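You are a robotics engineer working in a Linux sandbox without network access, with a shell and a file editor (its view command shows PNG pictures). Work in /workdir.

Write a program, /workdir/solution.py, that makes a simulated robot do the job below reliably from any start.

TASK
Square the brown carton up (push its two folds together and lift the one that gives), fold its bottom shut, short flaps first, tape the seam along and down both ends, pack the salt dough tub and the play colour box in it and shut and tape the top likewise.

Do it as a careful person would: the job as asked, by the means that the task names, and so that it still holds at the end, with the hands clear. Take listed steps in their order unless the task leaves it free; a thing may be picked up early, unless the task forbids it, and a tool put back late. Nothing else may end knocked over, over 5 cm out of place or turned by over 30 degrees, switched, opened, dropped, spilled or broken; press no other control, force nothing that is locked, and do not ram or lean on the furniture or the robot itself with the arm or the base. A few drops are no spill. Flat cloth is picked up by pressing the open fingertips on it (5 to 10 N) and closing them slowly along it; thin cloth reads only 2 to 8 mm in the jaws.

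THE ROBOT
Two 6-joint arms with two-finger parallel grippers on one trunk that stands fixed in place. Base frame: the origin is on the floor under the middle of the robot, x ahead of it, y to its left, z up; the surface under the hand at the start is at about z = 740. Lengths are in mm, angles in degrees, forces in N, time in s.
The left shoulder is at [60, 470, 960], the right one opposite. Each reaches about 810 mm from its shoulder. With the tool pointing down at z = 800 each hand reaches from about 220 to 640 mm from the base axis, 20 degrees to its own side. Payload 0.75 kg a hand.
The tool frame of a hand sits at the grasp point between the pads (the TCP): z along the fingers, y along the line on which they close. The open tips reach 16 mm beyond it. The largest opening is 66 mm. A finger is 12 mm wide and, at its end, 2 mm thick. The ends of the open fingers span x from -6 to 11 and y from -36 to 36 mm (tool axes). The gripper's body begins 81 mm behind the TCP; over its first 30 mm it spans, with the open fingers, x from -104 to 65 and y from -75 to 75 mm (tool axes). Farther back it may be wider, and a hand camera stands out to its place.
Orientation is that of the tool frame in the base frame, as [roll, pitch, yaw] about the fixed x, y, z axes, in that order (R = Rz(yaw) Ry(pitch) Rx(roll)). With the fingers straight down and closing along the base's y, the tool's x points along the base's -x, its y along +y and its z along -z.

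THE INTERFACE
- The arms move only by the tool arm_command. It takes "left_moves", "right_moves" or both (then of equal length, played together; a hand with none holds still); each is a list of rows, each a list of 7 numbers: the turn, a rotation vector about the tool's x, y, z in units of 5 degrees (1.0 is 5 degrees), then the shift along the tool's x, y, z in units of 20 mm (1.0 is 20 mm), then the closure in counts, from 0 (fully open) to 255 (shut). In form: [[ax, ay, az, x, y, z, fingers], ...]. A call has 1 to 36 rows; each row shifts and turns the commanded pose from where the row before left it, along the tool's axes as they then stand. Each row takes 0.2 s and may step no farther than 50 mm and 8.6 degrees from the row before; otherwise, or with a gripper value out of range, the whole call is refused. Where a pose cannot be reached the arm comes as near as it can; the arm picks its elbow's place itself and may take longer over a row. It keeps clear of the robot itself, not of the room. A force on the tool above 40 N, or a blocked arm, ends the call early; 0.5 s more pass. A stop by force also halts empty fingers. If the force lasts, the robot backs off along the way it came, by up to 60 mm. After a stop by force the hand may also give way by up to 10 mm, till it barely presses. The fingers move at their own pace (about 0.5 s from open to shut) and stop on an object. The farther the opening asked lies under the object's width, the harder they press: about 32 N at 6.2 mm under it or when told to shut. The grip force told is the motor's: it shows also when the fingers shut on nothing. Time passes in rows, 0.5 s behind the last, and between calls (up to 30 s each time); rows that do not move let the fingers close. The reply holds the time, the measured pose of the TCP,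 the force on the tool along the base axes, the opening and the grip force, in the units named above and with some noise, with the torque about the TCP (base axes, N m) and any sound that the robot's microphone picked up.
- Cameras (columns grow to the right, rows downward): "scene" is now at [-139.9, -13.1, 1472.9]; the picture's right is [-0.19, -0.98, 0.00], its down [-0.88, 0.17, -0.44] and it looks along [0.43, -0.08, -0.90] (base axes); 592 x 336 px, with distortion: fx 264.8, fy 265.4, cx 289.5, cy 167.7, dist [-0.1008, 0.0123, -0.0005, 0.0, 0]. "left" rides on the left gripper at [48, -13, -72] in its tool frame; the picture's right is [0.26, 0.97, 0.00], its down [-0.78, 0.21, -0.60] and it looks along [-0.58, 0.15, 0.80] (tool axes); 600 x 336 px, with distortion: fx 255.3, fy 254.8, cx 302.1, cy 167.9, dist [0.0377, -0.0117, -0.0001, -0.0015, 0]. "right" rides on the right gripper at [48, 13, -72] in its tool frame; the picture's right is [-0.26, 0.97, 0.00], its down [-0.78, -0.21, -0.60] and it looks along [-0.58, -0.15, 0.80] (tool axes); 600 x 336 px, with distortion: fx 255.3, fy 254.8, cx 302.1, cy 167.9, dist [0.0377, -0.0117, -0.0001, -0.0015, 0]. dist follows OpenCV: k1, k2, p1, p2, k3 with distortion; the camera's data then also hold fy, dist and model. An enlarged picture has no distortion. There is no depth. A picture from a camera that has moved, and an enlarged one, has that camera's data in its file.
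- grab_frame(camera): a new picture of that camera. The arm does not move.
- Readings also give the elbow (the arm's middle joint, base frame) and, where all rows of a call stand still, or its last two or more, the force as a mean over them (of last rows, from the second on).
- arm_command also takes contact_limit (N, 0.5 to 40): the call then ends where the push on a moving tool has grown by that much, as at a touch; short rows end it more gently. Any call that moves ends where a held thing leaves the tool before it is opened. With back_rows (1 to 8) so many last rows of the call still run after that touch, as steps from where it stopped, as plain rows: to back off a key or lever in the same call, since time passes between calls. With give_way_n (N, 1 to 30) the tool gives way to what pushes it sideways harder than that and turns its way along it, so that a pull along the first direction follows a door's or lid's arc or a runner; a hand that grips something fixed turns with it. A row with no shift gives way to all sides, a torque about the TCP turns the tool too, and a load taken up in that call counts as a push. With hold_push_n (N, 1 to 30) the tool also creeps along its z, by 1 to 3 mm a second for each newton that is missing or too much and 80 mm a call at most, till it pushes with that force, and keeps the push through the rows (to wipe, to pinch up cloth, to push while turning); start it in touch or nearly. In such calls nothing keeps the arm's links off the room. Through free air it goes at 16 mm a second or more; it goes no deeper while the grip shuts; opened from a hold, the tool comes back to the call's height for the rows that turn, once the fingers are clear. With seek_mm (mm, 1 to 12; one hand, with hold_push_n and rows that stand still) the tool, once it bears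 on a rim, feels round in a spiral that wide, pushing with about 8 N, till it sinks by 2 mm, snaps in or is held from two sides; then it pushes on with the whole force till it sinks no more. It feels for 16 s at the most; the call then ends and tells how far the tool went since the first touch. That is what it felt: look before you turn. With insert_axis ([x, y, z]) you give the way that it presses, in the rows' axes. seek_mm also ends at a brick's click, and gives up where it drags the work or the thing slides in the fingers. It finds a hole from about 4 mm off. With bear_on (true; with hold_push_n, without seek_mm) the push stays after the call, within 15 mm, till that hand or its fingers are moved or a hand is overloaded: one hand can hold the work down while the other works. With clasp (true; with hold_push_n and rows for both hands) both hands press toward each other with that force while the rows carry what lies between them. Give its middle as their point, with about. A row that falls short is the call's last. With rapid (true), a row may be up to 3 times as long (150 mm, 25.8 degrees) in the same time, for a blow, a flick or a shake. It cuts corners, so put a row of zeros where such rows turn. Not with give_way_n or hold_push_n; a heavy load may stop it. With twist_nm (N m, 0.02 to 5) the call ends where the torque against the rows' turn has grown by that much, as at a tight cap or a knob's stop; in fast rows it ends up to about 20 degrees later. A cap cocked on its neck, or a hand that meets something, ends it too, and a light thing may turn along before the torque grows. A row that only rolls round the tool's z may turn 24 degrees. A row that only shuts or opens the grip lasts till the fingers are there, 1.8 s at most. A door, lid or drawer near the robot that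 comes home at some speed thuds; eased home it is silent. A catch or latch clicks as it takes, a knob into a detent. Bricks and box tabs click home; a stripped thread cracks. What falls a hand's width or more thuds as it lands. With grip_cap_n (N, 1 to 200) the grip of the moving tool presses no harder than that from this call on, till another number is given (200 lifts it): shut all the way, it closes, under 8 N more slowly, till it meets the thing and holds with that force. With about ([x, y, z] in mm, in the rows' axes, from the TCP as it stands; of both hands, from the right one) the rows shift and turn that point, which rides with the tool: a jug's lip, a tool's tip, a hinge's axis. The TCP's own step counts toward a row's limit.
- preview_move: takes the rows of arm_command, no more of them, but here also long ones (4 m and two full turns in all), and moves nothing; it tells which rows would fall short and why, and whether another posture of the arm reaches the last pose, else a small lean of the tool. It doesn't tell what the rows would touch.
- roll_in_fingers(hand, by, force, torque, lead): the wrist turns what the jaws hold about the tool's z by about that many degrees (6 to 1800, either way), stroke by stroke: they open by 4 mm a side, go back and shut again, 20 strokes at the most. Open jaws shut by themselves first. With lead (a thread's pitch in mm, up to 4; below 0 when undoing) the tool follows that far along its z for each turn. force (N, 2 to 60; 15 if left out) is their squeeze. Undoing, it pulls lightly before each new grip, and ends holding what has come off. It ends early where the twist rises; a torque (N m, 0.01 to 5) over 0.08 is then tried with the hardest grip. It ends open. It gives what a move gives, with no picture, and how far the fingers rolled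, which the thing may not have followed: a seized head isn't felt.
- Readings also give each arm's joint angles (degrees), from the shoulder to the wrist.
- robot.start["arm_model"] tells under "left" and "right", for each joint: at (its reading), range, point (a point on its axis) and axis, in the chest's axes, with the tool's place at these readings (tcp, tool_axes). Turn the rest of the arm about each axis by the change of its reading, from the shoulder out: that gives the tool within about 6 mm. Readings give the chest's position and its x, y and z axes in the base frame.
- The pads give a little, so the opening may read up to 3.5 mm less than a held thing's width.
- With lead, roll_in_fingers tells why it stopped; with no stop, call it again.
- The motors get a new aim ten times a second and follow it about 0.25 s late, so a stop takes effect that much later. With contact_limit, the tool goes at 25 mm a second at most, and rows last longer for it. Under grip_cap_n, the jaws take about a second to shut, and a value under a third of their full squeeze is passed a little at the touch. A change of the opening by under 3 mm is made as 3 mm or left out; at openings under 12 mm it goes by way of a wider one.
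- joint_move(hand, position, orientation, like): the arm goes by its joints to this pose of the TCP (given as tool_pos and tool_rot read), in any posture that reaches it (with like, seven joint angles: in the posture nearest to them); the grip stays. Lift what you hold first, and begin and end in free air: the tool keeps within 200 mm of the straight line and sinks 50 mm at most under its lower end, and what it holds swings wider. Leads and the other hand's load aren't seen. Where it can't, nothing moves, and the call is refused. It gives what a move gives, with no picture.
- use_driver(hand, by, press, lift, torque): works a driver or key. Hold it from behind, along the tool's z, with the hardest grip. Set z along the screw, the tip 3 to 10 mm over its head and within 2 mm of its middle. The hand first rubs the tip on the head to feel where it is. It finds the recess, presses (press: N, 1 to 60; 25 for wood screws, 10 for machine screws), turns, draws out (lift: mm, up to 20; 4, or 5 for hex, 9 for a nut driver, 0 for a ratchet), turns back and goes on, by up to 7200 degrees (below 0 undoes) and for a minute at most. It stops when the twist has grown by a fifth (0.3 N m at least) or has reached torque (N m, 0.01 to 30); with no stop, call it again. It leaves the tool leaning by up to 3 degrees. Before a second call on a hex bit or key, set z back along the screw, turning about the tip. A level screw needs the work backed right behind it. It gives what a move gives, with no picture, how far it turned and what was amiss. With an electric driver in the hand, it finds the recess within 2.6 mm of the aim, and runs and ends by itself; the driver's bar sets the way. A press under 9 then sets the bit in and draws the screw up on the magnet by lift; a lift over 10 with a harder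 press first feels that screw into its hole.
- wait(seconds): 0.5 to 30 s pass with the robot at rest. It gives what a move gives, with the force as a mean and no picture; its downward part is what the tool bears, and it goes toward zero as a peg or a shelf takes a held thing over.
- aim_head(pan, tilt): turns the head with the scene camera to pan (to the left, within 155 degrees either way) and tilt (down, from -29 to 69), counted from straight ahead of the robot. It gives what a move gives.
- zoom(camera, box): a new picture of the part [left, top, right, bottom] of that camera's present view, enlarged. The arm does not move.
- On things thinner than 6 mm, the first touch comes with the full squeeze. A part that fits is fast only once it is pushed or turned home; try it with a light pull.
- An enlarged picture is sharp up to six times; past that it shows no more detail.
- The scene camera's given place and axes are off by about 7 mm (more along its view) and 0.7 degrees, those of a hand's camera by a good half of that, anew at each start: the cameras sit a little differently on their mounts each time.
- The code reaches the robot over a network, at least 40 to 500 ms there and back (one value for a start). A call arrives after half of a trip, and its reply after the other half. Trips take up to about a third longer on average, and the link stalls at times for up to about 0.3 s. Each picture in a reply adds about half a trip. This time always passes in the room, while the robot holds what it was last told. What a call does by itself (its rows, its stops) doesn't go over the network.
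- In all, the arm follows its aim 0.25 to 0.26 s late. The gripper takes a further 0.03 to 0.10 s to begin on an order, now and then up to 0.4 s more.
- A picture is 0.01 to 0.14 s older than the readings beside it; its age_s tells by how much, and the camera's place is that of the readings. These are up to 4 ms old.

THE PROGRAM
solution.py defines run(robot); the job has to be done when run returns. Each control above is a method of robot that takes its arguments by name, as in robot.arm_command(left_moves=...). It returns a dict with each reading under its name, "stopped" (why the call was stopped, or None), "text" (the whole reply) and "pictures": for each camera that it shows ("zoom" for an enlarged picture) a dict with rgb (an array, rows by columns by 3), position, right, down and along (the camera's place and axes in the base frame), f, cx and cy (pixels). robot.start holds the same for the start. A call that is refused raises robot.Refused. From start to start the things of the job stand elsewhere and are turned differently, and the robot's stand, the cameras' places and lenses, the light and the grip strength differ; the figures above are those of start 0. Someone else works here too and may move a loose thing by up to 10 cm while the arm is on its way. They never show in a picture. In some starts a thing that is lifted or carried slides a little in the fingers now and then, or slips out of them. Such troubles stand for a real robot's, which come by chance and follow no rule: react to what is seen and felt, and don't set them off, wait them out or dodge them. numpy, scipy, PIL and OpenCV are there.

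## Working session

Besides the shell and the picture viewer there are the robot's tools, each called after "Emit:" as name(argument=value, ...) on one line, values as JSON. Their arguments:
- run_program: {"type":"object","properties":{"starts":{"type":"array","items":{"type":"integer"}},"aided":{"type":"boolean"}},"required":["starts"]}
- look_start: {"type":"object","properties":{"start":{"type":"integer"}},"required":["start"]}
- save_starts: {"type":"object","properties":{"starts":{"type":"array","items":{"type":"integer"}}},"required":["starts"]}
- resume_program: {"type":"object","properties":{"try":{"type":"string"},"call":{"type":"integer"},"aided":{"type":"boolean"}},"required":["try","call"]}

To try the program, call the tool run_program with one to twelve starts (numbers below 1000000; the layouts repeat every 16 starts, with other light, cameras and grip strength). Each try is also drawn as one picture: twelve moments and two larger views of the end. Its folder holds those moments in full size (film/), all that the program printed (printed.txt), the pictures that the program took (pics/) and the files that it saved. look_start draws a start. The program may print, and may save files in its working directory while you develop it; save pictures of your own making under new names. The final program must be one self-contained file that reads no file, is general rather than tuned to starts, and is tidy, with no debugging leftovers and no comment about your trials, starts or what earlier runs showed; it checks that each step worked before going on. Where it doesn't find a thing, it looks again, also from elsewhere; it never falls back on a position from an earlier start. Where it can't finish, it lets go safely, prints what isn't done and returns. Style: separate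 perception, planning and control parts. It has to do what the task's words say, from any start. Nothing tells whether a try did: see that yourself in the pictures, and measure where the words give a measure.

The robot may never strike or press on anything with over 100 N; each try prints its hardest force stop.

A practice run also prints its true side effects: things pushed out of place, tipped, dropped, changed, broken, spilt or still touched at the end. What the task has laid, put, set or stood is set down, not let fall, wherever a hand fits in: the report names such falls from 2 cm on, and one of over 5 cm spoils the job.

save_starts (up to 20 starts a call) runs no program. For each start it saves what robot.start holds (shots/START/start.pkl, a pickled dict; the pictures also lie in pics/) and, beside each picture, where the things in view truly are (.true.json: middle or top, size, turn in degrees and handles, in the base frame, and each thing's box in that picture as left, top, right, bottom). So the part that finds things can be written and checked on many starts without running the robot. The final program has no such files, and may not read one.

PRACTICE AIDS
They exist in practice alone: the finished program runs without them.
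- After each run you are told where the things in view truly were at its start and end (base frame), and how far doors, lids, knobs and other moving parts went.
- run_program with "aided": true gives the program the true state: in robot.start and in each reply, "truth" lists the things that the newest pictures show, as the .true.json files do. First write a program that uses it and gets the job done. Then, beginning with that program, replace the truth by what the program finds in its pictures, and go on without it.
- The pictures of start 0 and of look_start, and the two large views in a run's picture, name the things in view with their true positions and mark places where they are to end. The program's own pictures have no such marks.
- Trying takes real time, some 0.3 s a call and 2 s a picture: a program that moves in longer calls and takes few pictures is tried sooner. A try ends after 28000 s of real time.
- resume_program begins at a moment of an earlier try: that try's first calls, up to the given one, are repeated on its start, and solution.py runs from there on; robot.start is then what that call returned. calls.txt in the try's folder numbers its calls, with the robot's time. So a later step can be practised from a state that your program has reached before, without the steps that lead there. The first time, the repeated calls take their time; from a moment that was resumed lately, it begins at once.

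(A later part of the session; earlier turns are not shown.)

```bash
cd /workdir && cat src/h_job.py | sed -n 1,420p
```

```text
# ======================================================================== the job

GRIP_FORCE = 20
# The jaws' openings that tell that a thing is held.
WIDTHS = {TUB: (46, 60), BOX: (37, 51), GUN: (16, 28), FALLEN_GUN: (16, 28), FLAT_CARTON: (0.8, 9)}


class Job:
    """The steps of the job, each with its check."""

    def __init__(self, robot):
        self.rig = Rig(robot)
        self.left, self.right = self.arms = self.rig.left, self.rig.right
        self.eyes = Eyes(self.rig)
        self.places, self.carton, self.floor = {}, None, {self.left: 0.0, self.right: 0.0}
        self.taken, self.gun_home, self.gun_fell, self.hold = {}, None, False, None

    def persist(self, attempt, tries, trouble, *arms):
        """Repeat an attempt till it tells that its aim is reached. After a stop, these hands or both back off first."""
        stopped = False
        for count in range(tries):
            try:
                if stopped:
                    self.back_off(*(arms or self.arms))
                    stopped = False
                if attempt(count):
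                    return
            except Stopped:
                stopped = True
        raise Failed(trouble)

    def back_off(self, *arms):
        """Put back whatever these hands hold, and take them to rest."""
        ways = {arm: -Z if arm.push[2] < -7 else arm.aim.R[:, 2] for arm in arms}
        for arm in arms:
            thing, grip = self.taken.get(arm, (None, None))
            if thing is GUN and self.holds(arm, GUN):
                self.return_gun()
                continue
            arm.push, self.gun_fell = np.zeros(3), self.gun_fell or thing is GUN
            if thing in (TUB, BOX) and self.holds(arm, thing):
                lift = max(arm.aim.p[2] + 40, TABLE + LID + RIM + 60) - grip.p[2]
                self.rig.move({arm: arm.aim + (grip.p[2] + lift - arm.aim.p[2]) * Z}, step=15)
                self.rig.travel({arm: grip + lift * Z}, step=20)
                self.set_down(arm, grip)
            elif thing in (FLAT_CARTON, FALLEN_GUN):
                self.rig.touch(arm, 15)
            if thing is not None:
                self.let_go(arm, min(66, arm.opening + 14))
        self.rig.move({arm: arm.aim - 30 * ways[arm] for arm in arms}, step=15)
        self.rest(*arms)

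    def give_up(self):
        """Let go of everything safely, as far as that can be done."""
        for _ in range(3):
            try:
                return self.back_off(*self.arms)
            except (Failed, self.rig.robot.Refused):
                continue

    # ---- getting to know the room

    def calibrate(self):
        """Take pictures from many sides, to learn where the hands and the cameras truly are."""
        rig, eyes = self.rig, self.eyes
        for arm in self.arms:
            rig.swing(arm, posture(arm.hand, ASIDE))
        rig.call('aim_head', pan=0, tilt=52)
        shots = [eyes.shot('scene', (x, y, x + 210, y + 119)) for x, y in ((190, 60), (190, 140), (60, 80), (320, 90))]
        for shift in (0, 6):
            for arm in self.arms:
                for q in VIEWPOINTS:
                    rig.swing(arm, posture(arm.hand, q - vec(shift, shift, 0, 0, 0, 0)))
                    shots.append(eyes.shot(arm.hand))
                rig.swing(arm, posture(arm.hand, ASIDE))
            if eyes.calibrate(shots):
                return rig.set_zeros(eyes.calibration)
        raise Failed('the cameras show too little to place the hands by')

    def survey(self):
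        for thing in (FLAT_CARTON, GUN, TUB, BOX):
            self.find(thing)
        self.map = self.eyes.table_map(self.places)
        self.eyes.note_backdrop(self.map)
        self.stations = Stations(self.room(*self.places), self.places[GUN])
        for arm in self.arms:
            self.rig.swing(arm, REST[arm.hand])

    def room(self, *without, carton=None):
        places = {thing: place for thing, place in self.places.items() if thing not in without}
        return Room(self.map, places, carton or self.carton)

    def find(self, thing):
        """Find a thing on the table: from the head, and failing that from the hands."""
        place = self.eyes.find(thing, near=self.places.get(thing))
        for arm, q in product(self.arms, VIEWPOINTS[[4, 5]]):
            if place is None and arm not in self.taken and not arm.push.any():
                back = arm.aim
                self.rig.grip(arm, OPEN)
                self.rig.swing(arm, posture(arm.hand, q))
                place = self.eyes.find(thing, arm.hand) or self.eyes.find(thing)
                self.rig.swing(arm, back)
        if place is None:
            raise Failed(f'the {thing.name} is not to be seen')
        self.places[thing] = place
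        return place

    def rest(self, *arms):
        """Raise these hands and take them out of the head's sight of the work."""
        for arm in arms:
            arm.push, arm.trim = np.zeros(3), np.zeros(6)
        self.rig.move({arm: arm.aim + max(0, (930 if self.carton else 900) - arm.aim(TIP)[2]) * Z for arm in arms})
        self.rig.travel({arm: REST[arm.hand] for arm in arms})
        for arm in arms:
            self.rig.resync(arm)

    # ---- taking and setting down the tub and the box

    def pick(self, arm, thing, bites):
        """Grip the tub or the box where it stands. Gives the bite that was taken."""
        rig, place = self.rig, self.places[thing]
        arm.closure = OPEN
        for _ in range(4):
            ease, bite, yaw = best_grip(self.room(thing, FLAT_CARTON), arm.hand, thing, place, bites)
            if ease < -16:
                raise Stopped(f'the {thing.name} stands out of reach')
            rig.travel({arm: bite.viewpoint(place, yaw)})
            before, place = place, self.eyes.find(thing, arm.hand, place) or self.find(thing)
            self.places[thing] = place
            if np.linalg.norm(place.p - before.p) < 15:
                break
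        self.seize(arm, thing, bite.grip(place, yaw + wrap(heading(place) - heading(before), 180)))
        return bite

    def seize(self, arm, thing, grip):
        """Lower the open hand round the tub or the box, and shut it."""
        rig = self.rig
        rig.move({arm: [grip + HOVER, grip + 45 * Z]})
        rig.settle(arm, within=3)
        rig.move({arm: grip}, step=5, contact_limit=20)
        rig.settle(arm)
        self.taken[arm] = thing, grip
        rig.grip(arm, SHUT, grip_cap_n=GRIP_FORCE)
        self.check_hold(arm, thing)

    def holds(self, arm, thing):
        return WIDTHS[thing][0] < arm.opening < WIDTHS[thing][1]

    def check_hold(self, arm, thing):
        if not self.holds(arm, thing):
            raise Stopped(f'the {thing.name} is not in the hand')

    def let_go(self, arm, opening=66):
        arm.push, arm.load = np.zeros(3), Load()
        self.rig.grip(arm, closure(opening), grip_cap_n=200)
        self.taken.pop(arm, None)

    def set_down(self, arm, pose):
        """Lower what the hand holds till it stands."""
        self.rig.move({arm: pose + 12 * Z}, step=12)
        self.rig.touch(arm, 28)

    def stand_tub(self, place):
        """Take the tub that lies on its side, and stand it up where it is."""
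        ease, hand, grip, standing = righting(self.room(TUB, FLAT_CARTON), place)
        if ease < -4:
            raise Stopped('the tub lies out of reach')
        arm, lift = self.rig.arms[hand], 1.5 * HOVER
        arm.closure = OPEN
        self.rig.travel({arm: grip + lift})
        self.seize(arm, TUB, grip)
        self.rig.move({arm: grip + lift}, step=15)
        self.rig.travel({arm: standing + lift}, step=20)
        self.taken[arm] = TUB, standing
        self.set_down(arm, standing)
        self.let_go(arm)
        self.rest(arm)

    def packing_station(self, thing, place):
        """The best place for the open carton while a thing is packed from where it stands, and the ease of that."""
        ease = lambda carton: packing_ease(self.room(thing, FLAT_CARTON, carton=carton), thing, place)
        return first_good([self.stations.packing + vec(0, -shift, LID) for shift in (0, 20, 40, 55)], ease, 11)

    def park(self, thing):
        """Stand the tub or the box where the left hand can take it for packing, and out of the way till then."""
        def attempt(count):
            if count == 3 and self.carton is not None:
                self.bring_back()
            lying = self.eyes.lying_tub() if thing is TUB else None
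            if lying is not None:
                return self.stand_tub(lying)
            place, room, slack = self.find(thing), self.room(thing, FLAT_CARTON), 5 * count
            out_of_the_way = self.carton is not None or parking_margin(room, self.stations, thing, place) > 2 - slack
            if out_of_the_way and self.packing_station(thing, place)[1] > max(1, 5 - slack):
                return True
            arm = first_good(self.arms, lambda arm: best_grip(room, arm.hand, thing, place, PARKING[thing])[0], 0)[0]
            bite = self.pick(arm, thing, PARKING[thing])
            place, room = self.places[thing], self.room(thing)

            def ease(spot):
                setting = best_grip(room, arm.hand, thing, spot, [bite])[0] + 5
                if arm is self.right or setting < 0:
                    return setting
                return min(setting, self.packing_station(thing, spot)[1])
            spot = first_good(spots(room, self.stations, thing, place, midway=arm is self.right) + [place], ease, 10)[0]
            grip = bite.grip(spot, best_grip(room, arm.hand, thing, spot, [bite])[2])
            lift = carrying_height(self.room(thing, FLAT_CARTON), thing, place, spot) * Z
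            self.rig.move({arm: arm.aim + lift}, step=15)
            self.rig.travel({arm: grip + lift}, step=20)
            self.set_down(arm, grip)
            self.places[thing] = spot
            self.let_go(arm)
            self.rest(arm)
        self.persist(attempt, 8, f'the {thing.name} cannot be moved out of the way')

    def make_room(self):
        self.park(TUB)
        self.park(BOX)

    # ---- squaring the carton up

    def slide_carton(self):
        """Slide the flat carton, under the fingertips, to where both hands can work on it."""
        rig, goal = self.rig, self.stations.squaring

        def attempt(_):
            place = self.find(FLAT_CARTON)
            if np.linalg.norm(place.p - goal.p) < 18 and abs(wrap(heading(place))) < 5:
                return True
            room = self.room(FLAT_CARTON)
            route = sliding_route(room, place, goal)
            grips = {rig.arms[hand]: grip for hand, grip in sliding_grips(room, [place] + route).items()}
            for arm in grips:
                arm.closure = OPEN
            rig.travel({arm: place * grip + 120 * Z for arm, grip in grips.items()})
            rig.move({arm: place * grip + 15 * Z for arm, grip in grips.items()})
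            if all(rig.touch(arm, 30) for arm in grips):
                grips = {arm: grip + (arm.aim.p - (place * grip).p) * Z for arm, grip in grips.items()}
                for pose in route:
                    for arm, grip in grips.items():
                        way = (pose * grip).p - arm.aim.p
                        arm.push = (way / max(np.linalg.norm(way), 5) * 4.5 - 11 * Z) / len(grips)
                    rig.move({arm: pose * grip for arm, grip in grips.items()}, step=8, spin=2, ease=False)
            self.rest(*grips)
        self.persist(attempt, 7, 'the flat carton cannot be slid into reach of both hands')

    def lift_fold(self, place, angle, height):
        """Push the carton's two folds together and lift the right one. Gives its place once its walls stand."""
        rig, left, right = self.rig, self.left, self.right
        left.closure, right.closure = SHUT, OPEN
        floor = {left: 0.0, right: 0.0}
        prop = lambda y, rise=0.0, angle=0.0: fold_prop(place, y, floor[left] + rise, angle)
        lifter = lambda angle, out=0.0, rise=0.0: fold_lifter(place, angle, height, out, floor[right] + rise)
        rig.travel({left: prop(125, 170), right: lifter(angle, 14, 170 - raised(angle)[2])})
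        rig.move({left: prop(115, 22), right: lifter(angle, 14, 14)})
        for arm, point in [(left, TIP), (right, OUTER)][:2 if angle == FLAT else 1]:
            rig.touch(arm, 40)
            floor[arm] = self.floor[arm] = arm.point(point)[2] - TABLE
        left.push = -3 * Z
        wanted = lifter(angle)(OUTER)[2]
        for _ in range(4):
            rig.move({left: prop(106), right: [lifter(angle, 14, -6), lifter(angle, 14), lifter(angle, 7)]}, step=8)
            error = right.point(OUTER)[2] - wanted
            if abs(error) < 0.5:
                break
            floor[right] -= error
        rig.move({left: prop(LENGTH / 2), right: lifter(angle)}, step=8)

        def squeeze(angle, force):
            way = unit(LENGTH * Y - raised(angle)) * force
            left.push = place.R @ vec(0, -way[1], -3)
            right.push = place.R @ (way - np.interp(angle, (20, 45), (0, 1.5)) * Z)
            rig.move({left: [prop(LENGTH / 2, angle=angle)] * 2, right: [lifter(angle)] * 2}, step=8, spin=3)
            span = lambda one, other: np.linalg.norm(one(TIP) - other(OUTER))
            return span(left.pose, right.pose) - span(left.aim, right.aim)

        squeeze(angle, 3)
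        first, path = squeeze(angle, 6), [angle]
        place = place + place.R @ Y * (place.inverse()(left.point())[1] - LENGTH / 2 - 1)
        for place in between([place, self.stations.squaring], 15, 3) if angle != FLAT else ():
            squeeze(angle, 6)
        for step, force in (stage for stage in SQUEEZE if stage[0] > angle):
            path.append(step)
            if not -16 < squeeze(step, force) < first + (5.5 if step <= 30 else 20):
                break
        else:
            return place
        for step in sorted(set(path[:-1]), reverse=True):
            squeeze(step, 4)
        left.push, right.push = np.zeros(3), np.zeros(3)
        rig.move({left: left.aim + place.R @ vec(0, 8, 16), right: right.aim - place.R @ Y * 15}, step=6)
        rig.move({left: left.aim + place.R @ vec(0, 70, 150), right: right.aim + 120 * Z})
        return None

    def overbend(self, place, angle, furthest):
        """Lean the walls far past upright by a fingertip on top, so that they spring back to square."""
        rig, left, right = self.rig, self.left, self.right
        propped, right.closure = left.push.any(), OPEN
        top = lambda angle, rise: top_presser(place, angle, rise)
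        if not propped:
            rig.travel({right: top(angle, 60)})
            rig.move({right: top(angle, 12)})
        right.push = place.R @ vec(0, 2, -4)
        rig.move({right: top(angle, -2)}, step=4, spin=2)
        rise = right.point(INNER)[2] - top(angle, 0)(INNER)[2]
        right.push = place.R @ vec(0, 2, -8)
        rig.move({right: [top(angle, rise + 3), top(angle, rise), top(angle, rise)]})
        lacking = np.clip(10 - right.force[2], 0, 7)
        if propped:
            rig.press(right, place.R @ vec(0, 3, -11 - lacking))
            left.push = np.zeros(3)
            rig.move({left: left.aim + place.R @ vec(0, 28, 30), right: top(97, rise)}, step=6, spin=2)
            rig.move({left: [left.aim + place.R @ shift for shift in (vec(0, 22, 60), vec(0, 115, 170))]})
        for step in np.linspace(97, furthest, 6):
            force = np.interp(step, (100, 140), (8 + lacking, 4))
            right.push = place.R @ vec(0, np.interp(step, (90, 120), (2.5, 0)), -force)
            rig.move({right: top(step, rise)}, step=8, spin=3)
        rig.call('wait', seconds=6)
        right.push = np.zeros(3)
        rig.move({right: [top(step, rise + 0.15 * (furthest - step)) for step in np.linspace(furthest, 100, 4)[1:]]
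                  + [top(95, 35)]}, step=10, spin=4)

    def square_up(self):
        """Open the flat carton to a tube, and see that its walls stay square by themselves.

        A carton that is raised only a little is hard to tell from a flat one, so it is tried as both in turn."""
        heights, furthest = (6.1, 6.9, 5.3, 7.7, 6.1, 4.5, 6.9, 5.3, 8.5, 6.1), 141

        def attempt(count):
            nonlocal furthest
            place, angle = self.eyes.tube(self.places[FLAT_CARTON])
            if place is None or angle < (18, 18, 12)[count % 3]:
                self.slide_carton()
                place, angle = self.places[FLAT_CARTON], FLAT
            self.places[FLAT_CARTON] = place
            if abs(angle - 90) < 6:
                return True
            if angle < 76:
                place, angle = self.lift_fold(place, angle, heights[count] if angle == FLAT else -2), 87
            else:
                furthest += 0.8 * (90 - angle)
            if place is not None:
                self.places[FLAT_CARTON] = place
                self.overbend(place, angle, furthest)
            self.rest(*self.arms)
        self.persist(attempt, len(heights), 'the carton does not stay square')

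    def raise_carton(self, place, goal):
        """Take the lying carton by its upper bottom flap and stand it on its head."""
        rig, arm = self.rig, self.right
        level = as_standing(place) * flap_pinch()
        grip = level.turned(place.R @ Y * 18, level(TIP))
        arm.closure = OPEN
        rig.swing(arm, grip - 60 * grip.R[:, 2] + 90 * Z)
        rig.move({arm: grip - 50 * grip.R[:, 2]})
        rig.settle(arm)
        rig.move({arm: grip}, step=10)
        self.taken[arm] = FLAT_CARTON, grip
        rig.grip(arm, SHUT)
        self.check_hold(arm, FLAT_CARTON)
        rig.move({arm: [pose * flap_pinch() for pose in raising_route(place, goal)]}, step=12, spin=4)
        rig.settle(arm)
        rig.move({arm: goal * flap_pinch()}, step=4)
        self.let_go(arm, 27)
        rig.move({arm: arm.aim + 55 * Z})
        self.rest(arm)

    def stand_up(self):
        """Stand the squared carton at the taping station with its bottom up."""
        goal = self.stations.taping + RIM * Z

        def attempt(count):
            if count:
                self.carton = self.eyes.carton(goal, OPEN_END, OPEN_END)
                if self.carton is not None:
                    return True
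                self.square_up()
            self.raise_carton(self.places[FLAT_CARTON], goal)
        self.persist(attempt, 5, 'the carton does not stand up')
        del self.places[FLAT_CARTON]

    # ---- folding the flaps

    def felt(self, arm):
        """The carton's place, at the height at which this hand has felt the table."""
        return self.carton + self.floor[arm] * Z

    def drag(self, arm, side, goal):
        """Pinch the open carton's short flap at its +x or -x end, and draw the carton by it to a goal."""
        rig, start = self.rig, self.felt(arm)
        arm.closure = OPEN
        rig.travel({arm: short_flap_pinch(start, side, 0, 105)})
        rig.move({arm: short_flap_pinch(start, side, 0, 40)}, step=12)
        rig.settle(arm)
        self.taken[arm] = FLAT_CARTON, arm.aim
        rig.grip(arm, SHUT)
        self.check_hold(arm, FLAT_CARTON)
        self.carton = upright(*goal.p[:2], heading(goal), self.carton.p[2])
        route = between([start, self.felt(arm)], 30, 9)
        rig.move({arm: [short_flap_pinch(place, side, 0, 42) for place in route]}, step=8, spin=2.5)

    def leave_flap(self, arm, side, angle):
        self.let_go(arm, 40)
        clear = short_flap_pinch(self.felt(arm), side, angle, 90)
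        self.rig.move({arm: [clear, clear + 30 * Z]})

    def crease_short_flaps(self, lower):
        """Pinch each short flap and bend it part way in: so it folds easily and keeps the open tube from shearing."""
        rig, arm = self.rig, self.right
        goal = self.stations.taping * upright(0, 0, -5 * (lower == OPEN_END))
        for side in (-1, 1):
            pinch = lambda angle: short_flap_pinch(self.felt(arm), side, angle, 40)
            self.drag(arm, side, goal)
            arm.push = -8 * Z
            rig.move({arm: [pinch(angle) for angle in (0, 15, 30, 45)]}, step=8, spin=4)
            rig.call('wait', seconds=5)
            rig.move({arm: pinch(CREASED_END[0])}, step=8, spin=4)
            rig.press(arm, np.zeros(3))
```

```bash
cd /workdir && cat src/h_job.py | sed -n 420,910p
```

```text
            rig.press(arm, np.zeros(3))
            self.leave_flap(arm, side, CREASED_END[0])
        self.rest(arm)

    def fold_short_flaps(self):
        """Fold both short flaps in: the far one till it stays, while the left hand goes on holding the near one."""
        rig, left, right, carton = self.rig, self.left, self.right, self.carton

        def near(angle, reach, force=0.0):
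            point, way = short_flap(1, angle, reach, -WIDTH / 2)
            left.push = carton.R @ way * force
            return at(self.felt(left)(point - 2 * way), leaning(carton, np.interp(angle, (0, 60), (35, 30)), 0, -Y))

        def far(angle, reach, force=0.0, across=-36, tilt=None, lean=0):
            point, way = short_flap(-1, angle, reach, across)
            right.push = carton.R @ way * force
            tilt = np.interp(angle, (0, 90), (40, 25)) if tilt is None else tilt
            return at(self.felt(right)(point), leaning(carton, -tilt, lean, X))

        left.closure, right.closure = OPEN, SHUT
        rig.travel({left: near(-35, 45) + 60 * Z, right: far(-35, 45) + 60 * Z})
        rig.move({left: near(-25, 45), right: far(-25, 45)})
        rig.settle(left, right)
        for angle, reach in ((0, 45), (20, 44), (40, 42), (60, 39), (80, 36), (93, 34)):
            force = SHORT_CREASE / reach * np.clip(0.2 + (angle - CREASED_END[0]) / 20, 0, 1)
            rig.move({left: near(angle, reach, force), right: far(angle, reach, force)}, step=8)
        for angle, across, tilt, lean in ((115, -26, 15, 4), (135, -18, 7, 8), (152, -15, 3, 10)):
            rig.move({right: far(angle, 38, SHORT_CREASE / 38, across, tilt, lean)}, step=5, spin=4)
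        rig.call('wait', seconds=6)
        rig.move({left: near(93, 34, 4), right: far(120, 38, 2, -15, 7, 8)}, step=8)
        rig.move({right: [far(75, 38, 0, -15, 7, 8), far(75, 38, 0, -15, 7, 8) + 90 * Z]})
        rig.settle(left)

    def fold_long_flaps(self):
        """Fold the long flaps over the short ones, and leave the open left hand holding both."""
        rig, left, right, carton = self.rig, self.left, self.right, self.carton

        def shut_finger(angle, reach, force=0.0):
            point, way = long_flap(1, angle, reach, 32)
            right.push = carton.R @ way * force
            return at(self.felt(right)(point), leaning(carton, -28, np.interp(angle, (0, 60), (15, 27)), Y))

        def outer_finger(angle, reach, force=0.0):
            left.push = carton.R @ long_flap(-1, angle, reach, 0)[1] * force
            return flap_holder(self.felt(left), angle, reach)

        for opening in (51, 36):
            left.closure = closure(opening)
            rig.move({left: [left.aim + carton.R @ Y * 7] * 2})
        rig.travel({right: shut_finger(-25, 58) + 60 * Z})
        rig.move({right: shut_finger(-20, 58)})
        rig.settle(right)
        holding = left.push
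        for angle, reach in ((0, 58), (15, 58), (30, 56), (45, 54), (60, 51), (75, 48), (90, 46)):
            goal = shut_finger(angle, reach, LONG_CREASE / reach * min(1, 0.15 + angle / 20))
            left.push = holding - right.push * (1, 1, 0)
            rig.move({right: goal, left: left.aim}, step=8)
            lag = (goal(TIP) - right.point()) @ unit(right.push)
            if lag > (3 if np.linalg.norm(right.force) > 23 else 9):
                raise Stopped('a long flap has jammed')
        rig.press(right, -15 * Z)
        left.push = np.zeros(3)
        rig.grip(left, closure(50))
        left.closure = OPEN
        rig.move({left: [left.aim + 40 * Z, outer_finger(-10, 54)]}, step=12)
        for angle, reach in ((0, 54), (15, 53), (30, 51), (45, 46), (60, 40), (75, 33), (90, 28)):
            goal = outer_finger(angle, reach, LONG_CREASE / max(reach, 40) * min(1, 0.15 + angle / 20))
            right.push = -15 * Z - left.push * (1, 1, 0)
            rig.move({left: goal, right: right.aim}, step=8)
        rig.press(left, -14 * Z)
        right.push = np.zeros(3)
        rig.move({right: right.aim + carton.R @ vec(-10, 20, 40)})
        rig.press(left, -20 * Z)
        self.rest(right)

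    def flaps_held(self):
        return abs(self.felt(self.left).inverse()(self.left.point())[2] - LID - 2) < 9

    def hold_flaps(self, lower):
        """Press the half risen long flaps shut again, from above, with the open left hand."""
        rig, left = self.rig, self.left
        self.carton = self.eyes.carton(self.carton, SHUT_END, lower) or self.carton
        left.closure, pose = OPEN, flap_holder(self.felt(left), 90, 37)
        rig.travel({left: pose + 90 * Z})
        rig.settle(left)
        for rise, force in ((35, 3), (15, 8), (0, 14), (0, 20)):
            left.push = -force * Z
            rig.move({left: pose + rise * Z}, step=6)
        if not self.flaps_held():
            raise Stopped('the flaps do not shut')

    def fold_flaps(self, lower):
        """Shut the upper end, short flaps first; lower tells how the other end is. The left hand stays on it."""
        def attempt(count):
            if count:
                self.back_off(*self.arms)
            else:
                self.crease_short_flaps(lower)
            self.see_carton(CREASED_END, lower)
            self.fold_short_flaps()
            self.fold_long_flaps()
            return self.flaps_held()
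        self.persist(attempt, 4, 'the flaps do not shut')

    # ---- taping

    def topple_gun(self, gun):
        """Tip the gun over from its edge."""
        path, self.right.closure = toppling(self.room(GUN), gun, self.gun_home), SHUT
        self.rig.travel({self.right: path[0]})
        self.rig.move({self.right: path[1] + 50 * Z})
        self.rig.move({self.right: path[1]}, step=8, contact_limit=20)
        self.rig.move({self.right: path[2:]}, step=7)

    def fetch_gun(self, gun):
        """Upend the gun by its handle, whichever side it lies on, and lay it on its side plate where it belongs."""
        rig, arm = self.rig, self.right
        (rising, sinking), arm.closure = fetching(self.room(GUN), gun, self.gun_home), closure(56)
        rig.travel({arm: rising[0] + 2 * HOVER})
        rig.move({arm: rising[0] + 45 * Z})
        rig.settle(arm)
        rig.move({arm: rising[0]}, step=8, contact_limit=20)
        self.taken[arm] = FALLEN_GUN, rising[0]
        rig.grip(arm, SHUT, grip_cap_n=12)
        self.check_hold(arm, FALLEN_GUN)
        arm.load = Load(GUN_WEIGHT)
        rig.move({arm: rising[1:]}, step=15)
        rig.move({arm: arm.aim + 30 * Z}, step=10, grip_cap_n=200)
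        rig.travel({arm: sinking[0] + 45 * Z}, step=15)
        rig.move({arm: sinking[:2]}, step=10)
        arm.load = Load(0.5 * GUN_WEIGHT)
        rig.move({arm: sinking[2:]}, step=12, grip_cap_n=12)
        self.let_go(arm, 50)

    def find_gun(self):
        """Find the gun. If it has fallen, first lay it on its side plate again, near where it belongs."""
        def attempt(_):
            self.rig.swing(self.right, posture('right', ASIDE))
            gun = self.eyes.fallen_gun()
            if gun is None and self.left.push.any():
                self.back_off(self.left)
                gun = self.eyes.fallen_gun()
            self.rig.swing(self.right, REST['right'])
            if gun is None or gun.R[2, 2] > 0.9 and close_to(gun, self.gun_home, 90, 50):
                self.places[GUN] = self.gun_home if gun is None else under(gun)
                return True
            (self.topple_gun if abs(gun.R[2, 2]) < 0.5 else self.fetch_gun)(gun)
            self.rest(self.right)
        if self.gun_fell and self.gun_home is not None:
            self.persist(attempt, 9, 'the fallen tape gun cannot be picked up', self.right)
        self.gun_fell = False
        return self.find(GUN)

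    def grip_gun(self):
        """Shut the right hand on the lying gun's handle. Gives where the gun lay."""
        rig, arm, place = self.rig, self.right, self.find_gun()
        for _ in range(3):
            arm.closure, aimed = closure(50), place
            rig.travel({arm: gun_grip(aimed, arm.zero) + HOVER})
            place = self.eyes.find(GUN, 'right', aimed) or self.eyes.find(GUN, near=aimed) or aimed
            if close_to(place, aimed, 15, 8):
                place = aimed
                break
        self.places[GUN], grip = place, gun_grip(place, arm.zero)
        rig.move({arm: grip + 30 * Z})
        rig.move({arm: grip}, step=8)
        rig.settle(arm)
        self.taken[arm] = GUN, grip
        rig.grip(arm, SHUT, grip_cap_n=200)
        self.check_hold(arm, GUN)
        return place

    def take_gun(self):
        """Grip the gun's handle, let the gun swing down about it on its toe, and bring it upright."""
        rig, arm = self.rig, self.right
        place = self.grip_gun()
        self.gun_home, self.hold, grip = self.gun_home or place, None, self.taken[arm][1]
        rig.grip(arm, SHUT, grip_cap_n=12)
        arm.load = Load(0.6 * GUN_WEIGHT)
        rig.move({arm: [gun_raised(grip, angle) for angle in np.linspace(0, GUN_HANG, 6)[1:]]}, step=15)
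        rig.settle(arm)
        rig.grip(arm, SHUT, grip_cap_n=200)
        self.show_gun()

    def show_gun(self):
        """Bring the gun before the head, and see how it hangs in the fingers."""
        rig, arm, shown = self.rig, self.right, gun_shown(self.carton)
        high = lambda pose: pose + (self.carton.p[2] + 280 - pose(TIP)[2]) * Z
        arm.push, arm.trim, arm.load = np.zeros(3), np.zeros(6), Load(GUN_WEIGHT)
        if self.hold is None:
            rig.move({arm: [arm.aim + 20 * Z, gun_lifted(arm.aim)]}, step=15)
            rig.move({arm: gun_turning(arm.aim, shown)}, spin=8)
            self.hold = gun_hold(GUN_HANG + 4)
        elif np.linalg.norm(arm.aim.p - shown.p) > 30:
            rig.move({arm: [high(arm.aim), high(shown + vec(-40, 90, 0)), shown]}, step=20, spin=5)
        self.check_hold(arm, GUN)
        self.hold = self.eyes.gun_hold(arm.pose, self.hold) or self.hold
        arm.load = Load(GUN_WEIGHT, self.hold.inverse()(GUN_CENTRE), self.hold.inverse()(ROLLER))

    def return_gun(self):
        """Set the gun on its toe where it belongs, and let it down on its side."""
        rig, arm = self.rig, self.right
        self.show_gun()
        grip, hold = gun_grip(self.gun_home, arm.zero), self.hold
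        hang = np.degrees(np.arctan2(hold.R[0, 2], -hold.R[2, 2]))
        lowered = lambda angle: gun_raised(grip, angle, hold(TIP))
        rig.move({arm: gun_turning(arm.aim, gun_lifted(lowered(hang)))}, spin=8)
        rig.move({arm: [lowered(hang) + 30 * Z, lowered(hang - 2)]}, step=12)
        arm.load = Load(0.6 * GUN_WEIGHT)
        rig.move({arm: lowered(hang - 6)}, step=8, grip_cap_n=12)
        rig.move({arm: [lowered(angle) for angle in np.linspace(hang - 6, 4, 5)[1:]]}, step=12)
        arm.load = Load()
        rig.move({arm: lowered(0)}, step=4)
        self.let_go(arm, 50)
        self.rest(arm)

    def tidy_gun(self):
        """Put the gun back, and see that it lies where it belongs."""
        def attempt(count):
            if self.right not in self.taken:
                if close_to(self.find_gun(), self.gun_home, 18 + 5 * count, 9 + 3 * count):
                    return True
                self.take_gun()
            self.return_gun()
        self.persist(attempt, 6, 'the tape gun is not back in its place')

    def roll(self, along, height, lean, forward=0.0, down=0.0, step=6):
        """Take the gun's roller to a place at the seam, pressing forward and down. Gives where it seems to be."""
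        left, right, carton = self.left, self.right, self.felt(self.right)
        right.push = carton.R @ vec(forward, 0, -down)
        paths = {right: taping_gun(carton, along, height, lean) * self.hold}
        if left.push.any():
            left.push, paths[left] = carton.R @ vec(-0.6 * forward, 0, left.push[2]), left.aim
        self.rig.move(paths, step=step, spin=4)
        return (carton.inverse() * right.pose * self.hold.inverse())(ROLLER)

    def catch_tape(self):
        """Press the tape's end on the far wall and roll it up toward the edge.

        Gives where the wall seems to be under a light and under a firm push, which the gun yields to."""
        rig, roll = self.rig, self.roll
        for lean, force in ((-18, 7), (-24, 8), (-18, 10)):
            roll(-WALL - 15, -5, lean, step=10)
            rig.settle(self.right)
            light = roll(-WALL, -5, lean, 4)[0]
            firm = min(roll(light, -2, lean, force)[0], -WALL + 8)
            rig.heard = ''
            firm = roll(firm, 30, -18, force)[0]
            if 'rip' in rig.heard.split('snap')[-1]:
                rig.heard = ''
                return light, firm
            roll(-WALL - 15, 30, -18)
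        raise Stopped('the tape does not catch on the wall')

    def tape_far_edge(self, light, firm):
        """Roll the tape up the far wall and over its edge. Gives the height at which the roller seems to run on top."""
        roll, onto = self.roll, light + 30
        edge = next((height for height in range(41, 80, 4) if roll(firm - 2, height, -18, 6)[0] > firm + 4), 80)
        roll(light + 4, edge + 10, -12, 3)
        for height in range(edge + 12, 100, 5):
            if roll(onto, height, -4, 1)[0] > onto - 9:
                break
        top = roll(onto, max(edge - 2, LID + 4), 2, 0.5, 4)[2]
        top = roll(onto, top, 8, 1, 12)[2]
        if not LID - 9 < top < LID + 28:
            raise Stopped('the roller does not get on top')
        return top

    def roll_on_top(self, along, top, lean, force):
        """Roll on along the seam. Gives the height at which the roller seems to run; None beyond the near edge."""
        reached, aside, height = self.roll(along, top, lean, 2 if lean < 20 else 1, force)
        if reached > 95 and height < top - 5:
            return None
        if abs(aside) > 22 or abs(height - top) > 14:
            raise Stopped('the roller has left the seam')
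        return height if lean < 30 else top

    def make_way(self):
        """Take the left hand off the seam, and hold the carton down beside it."""
        rig, left, carton = self.rig, self.left, self.carton
        holder, left.push = side_holder(self.felt(left)), np.zeros(3)
        rig.move({left: left.aim + carton.R @ vec(20, -10, 45)})
        left.closure = SHUT
        rig.move({left: [holder + carton.R @ vec(35, -30, 40), holder + 12 * Z]})
        rig.settle(left)
        for force in (8, 22):
            left.push = -force * Z
            rig.move({left: holder}, step=5)

    def tape_seam(self, wall, top):
        """Roll the tape along the seam and round the near edge. Gives the height at which the roller seemed to run."""
        for along in (-55, -30):
            top = self.roll_on_top(along, top, 8, 12)
        self.make_way()
        for way, lean, force in ((122, 8, 12), (162, 14, 13), (193, 26, 13), (191, 44, 9), (191, 58, 8),
                                 (201, 58, 9), (210, 58, 9), (219, 58, 8), (228, 58, 7)):
            height = self.roll_on_top(wall + way, top, lean, force)
            if height is None:
                break
            top = height
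        return top

    def tape_near_end(self, top):
        """Roll the tape down the near wall from just under its edge. True if the tape has not torn till there.

        The gun swings down in the fingers as it is pressed on this wall, so the hand rises meanwhile."""
        roll = self.roll
        for landing in (top - 19, top - 25, top - 31):
            roll(WALL + 4, landing, 60)
            self.rig.settle(self.right)
            wall = roll(WALL - 2, landing + 2, 60, -3)[0]
            for rise in (8, 12):
                wall = roll(wall - 2, landing + rise, 60, -6)[0] if wall > WALL - 22 else wall
            if wall > WALL - 22 and roll(wall, top - 31, 60, -6)[2] < top - 19:
                break
            roll(WALL + 8, top, 60)
        else:
            raise Stopped('the roller does not get on the near wall')
        whole = 'snap' not in self.rig.heard
        roll(wall, top - 50, 60, -6)
        return whole

    def lay_tape(self):
        """Roll the tape up the far end, along the seam and down the near end, and cut it. True if it is whole."""
        rig, left = self.rig, self.left
        light, firm = self.catch_tape()
        whole = self.tape_near_end(self.tape_seam(light, self.tape_far_edge(light, firm)))
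        for along, height, lean in ((WALL + 8, 10, 58), (150, 25, 48), (160, 90, 30)):
            self.roll(along, height, lean)
        left.push = np.zeros(3)
        rig.move({left: [left.aim + 25 * Z, left.aim + self.carton.R @ vec(40, -130, 80)]})
        self.rest(left)
        return whole

    def ready_gun(self, lower):
        """Hold the flaps shut with the left hand, and bring the gun before the far end with the right one."""
        def attempt(_):
            if self.gun_fell:
                self.find_gun()
            if not self.left.push.any():
                self.hold_flaps(lower)
            self.carton = self.eyes.shut_carton(self.carton, lower)
            self.take_gun()
            self.roll(-190, 30, 0, step=15)
            return True
        self.persist(attempt, 6, 'the tape gun does not stay in the hand', self.right)

    def taped(self):
        """Whether tape shows along the seam and down both ends."""
        if not self.eyes.seam_taped(self.carton):
            return False
        poses = {arm: end_viewpoint(self.carton, arm.hand) for arm in self.arms}
        self.left.closure = self.right.closure = OPEN
        self.rig.travel({arm: pose + 60 * Z for arm, pose in poses.items()})
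        self.rig.move(poses)
        shows = all(self.eyes.end_taped(self.carton, hand) for hand in HANDS)
        self.rest(*self.arms)
        return shows

    def tape(self, lower):
        """Tape the shut flaps, and again if the tape has torn or does not show."""
        def attempt(_):
            self.ready_gun(lower)
            whole = self.lay_tape()
            self.tidy_gun()
            self.carton = self.eyes.shut_carton(self.carton, lower)
            return whole and self.taped()
        self.persist(attempt, 6, 'the tape does not hold')

    # ---- moving the carton between both hands

    def clasp(self, clasp, share=0.0, out=0.0, rise=0.0, drift=None, **options):
        """Take both hands to their places in a clasp, pressing toward each other with a share of its force."""
        paths = {}
        for arm in self.arms:
            arm.push = -SIDE[arm.hand] * share * clasp.force * clasp.middle.R[:, 0]
            paths[arm] = clasp.pose(arm.hand, out) + (self.floor[arm] + rise) * Z + (drift[arm] if drift else 0)
        self.rig.move(paths, **options)

    def spread(self, clasp):
        """How much farther apart than they are aimed the clasping hands stand."""
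        left, right = (arm.point() - arm.aim(TIP) for arm in self.arms)
        return (left - right) @ clasp.middle.R[:, 0]

    def carry(self, route):
        """Take the carton along a route of clasps, making up for how the arms trail; stop if it gets away."""
        arms, clasp = self.arms, route[0]
        self.left.closure = self.right.closure = closure(clasp.opening)
        self.rig.travel({arm: clasp.pose(arm.hand, 35) + 120 * Z for arm in arms})
        self.clasp(clasp, out=25, rise=20)
        self.clasp(clasp, out=15)
        self.rig.settle(*arms)
        for share in (0.2, 0.6, 1):
            self.clasp(clasp, share, step=4)
        drift = {arm: np.zeros(3) for arm in arms}
        for clasp in route[1:] if abs(self.spread(clasp)) < 14 else ():
            self.clasp(clasp, 1, drift=drift, step=10, spin=5, ease=False)
            if self.spread(clasp) < -16:
                break
            apart = clasp.middle.R[:, 0] * self.spread(clasp) / 2
            for arm in arms:
                drift[arm] = 0.4 * drift[arm] - 0.6 * (arm.point() - arm.aim(TIP) - SIDE[arm.hand] * apart)
        self.clasp(clasp, 0.3, drift=drift)
        self.clasp(clasp, out=18, rise=5, drift=drift, step=5)
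        self.clasp(clasp, out=35, rise=TABLE + 210 - clasp.middle.p[2])
        self.rest(*arms)

    def see_carton(self, upper, lower, *elsewhere):
        """Find the standing carton again, where it was or at other places where it may be."""
        for place in (*elsewhere, self.carton):
            seen = self.eyes.carton(place, upper, lower)
            if seen is not None:
                self.carton = seen
                return seen
        raise Failed('the carton is not to be seen standing')

    def bring(self, station, upper, lower, leeway=0.0):
        """Bring the standing carton to a station: by a flap if its top is open, else between both hands."""
        def attempt(count):
            carton, slack = self.see_carton(upper, lower, *[station][:count]), leeway + min(12 + 6 * count, 30)
            if close_to(carton, station, slack, slack / 2):
                return True
            if upper == SHUT_END:
                return self.carry(shifting_route(carton, station))
            hand, side = dragging_hand(carton, station)
            arm = self.rig.arms[hand]
            self.drag(arm, side, station)
            self.rig.settle(arm, within=3)
            self.leave_flap(arm, side, 0)
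            self.rest(arm)
        self.persist(attempt, 6, 'the carton does not come along')

    def bring_back(self):
        """Bring the carton, open at the top, to the taping station."""
        self.bring(self.stations.taping, OPEN_END, SHUT_END, 12)

    def flip(self):
        """Turn the carton over between both hands."""
        station, height = flipping_place(Room(self.map, self.places), self.stations.packing)

        def attempt(count):
            if count and not self.eyes.seam_taped(self.see_carton(SHUT_END, OPEN_END)):
                return self.see_carton(OPEN_END, SHUT_END)
            self.bring(station, SHUT_END, OPEN_END)
            self.carry(flipping_route(self.carton, height))
        self.persist(attempt, 5, 'the carton does not turn over')

    # ---- packing

    def stow(self, thing):
        """Set the tub or the box on the carton's floor."""
        rig, arm = self.rig, self.left
        self.pick(arm, thing, [PACKING[thing]])
        rig.move({arm: [arm.aim + 15 * Z, arm.aim + OVER_RIM]}, step=15)
        self.see_carton(OPEN_END, SHUT_END)
        pose = stowing(self.felt(arm), thing)
        rig.travel({arm: pose + OVER_RIM}, step=20)
        rig.move({arm: pose + 75 * Z}, step=15)
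        rig.settle(arm)
        self.set_down(arm, pose)
        self.let_go(arm, min(66, arm.opening + 13))
        rig.move({arm: [arm.aim + 30 * Z, arm.aim + OVER_RIM - 30 * Z]}, step=12)
        arm.closure = OPEN
        self.rest(arm)

    def pack(self, thing):
        """Put the tub or the box into the carton, and see that it is there."""
        def attempt(count):
            carton = self.see_carton(OPEN_END, SHUT_END)
            if count and self.eyes.inside(thing, carton):
                return True
            self.park(thing)
            if packing_ease(self.room(thing), thing, self.places[thing]) < 5:
                self.bring(self.packing_station(thing, self.places[thing])[0], OPEN_END, SHUT_END)
            self.stow(thing)
        self.persist(attempt, 6, f'the {thing.name} does not get into the carton')
        del self.places[thing]

    def steps(self):
        """The steps in their order, each with its name."""
        return [('look round', self.calibrate), ('find the things', self.survey), ('make room', self.make_room),
                ('slide the carton into reach', self.slide_carton), ('square the carton up', self.square_up),
                ('stand it on its head', self.stand_up), ('fold its bottom shut', lambda: self.fold_flaps(OPEN_END)),
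                ('tape its bottom', lambda: self.tape(OPEN_END)), ('turn it over', self.flip),
                ('pack the tub', lambda: self.pack(TUB)), ('pack the box', lambda: self.pack(BOX)),
                ('bring it back', self.bring_back), ('fold its top shut', lambda: self.fold_flaps(SHUT_END)),
                ('tape its top', lambda: self.tape(SHUT_END))]
```

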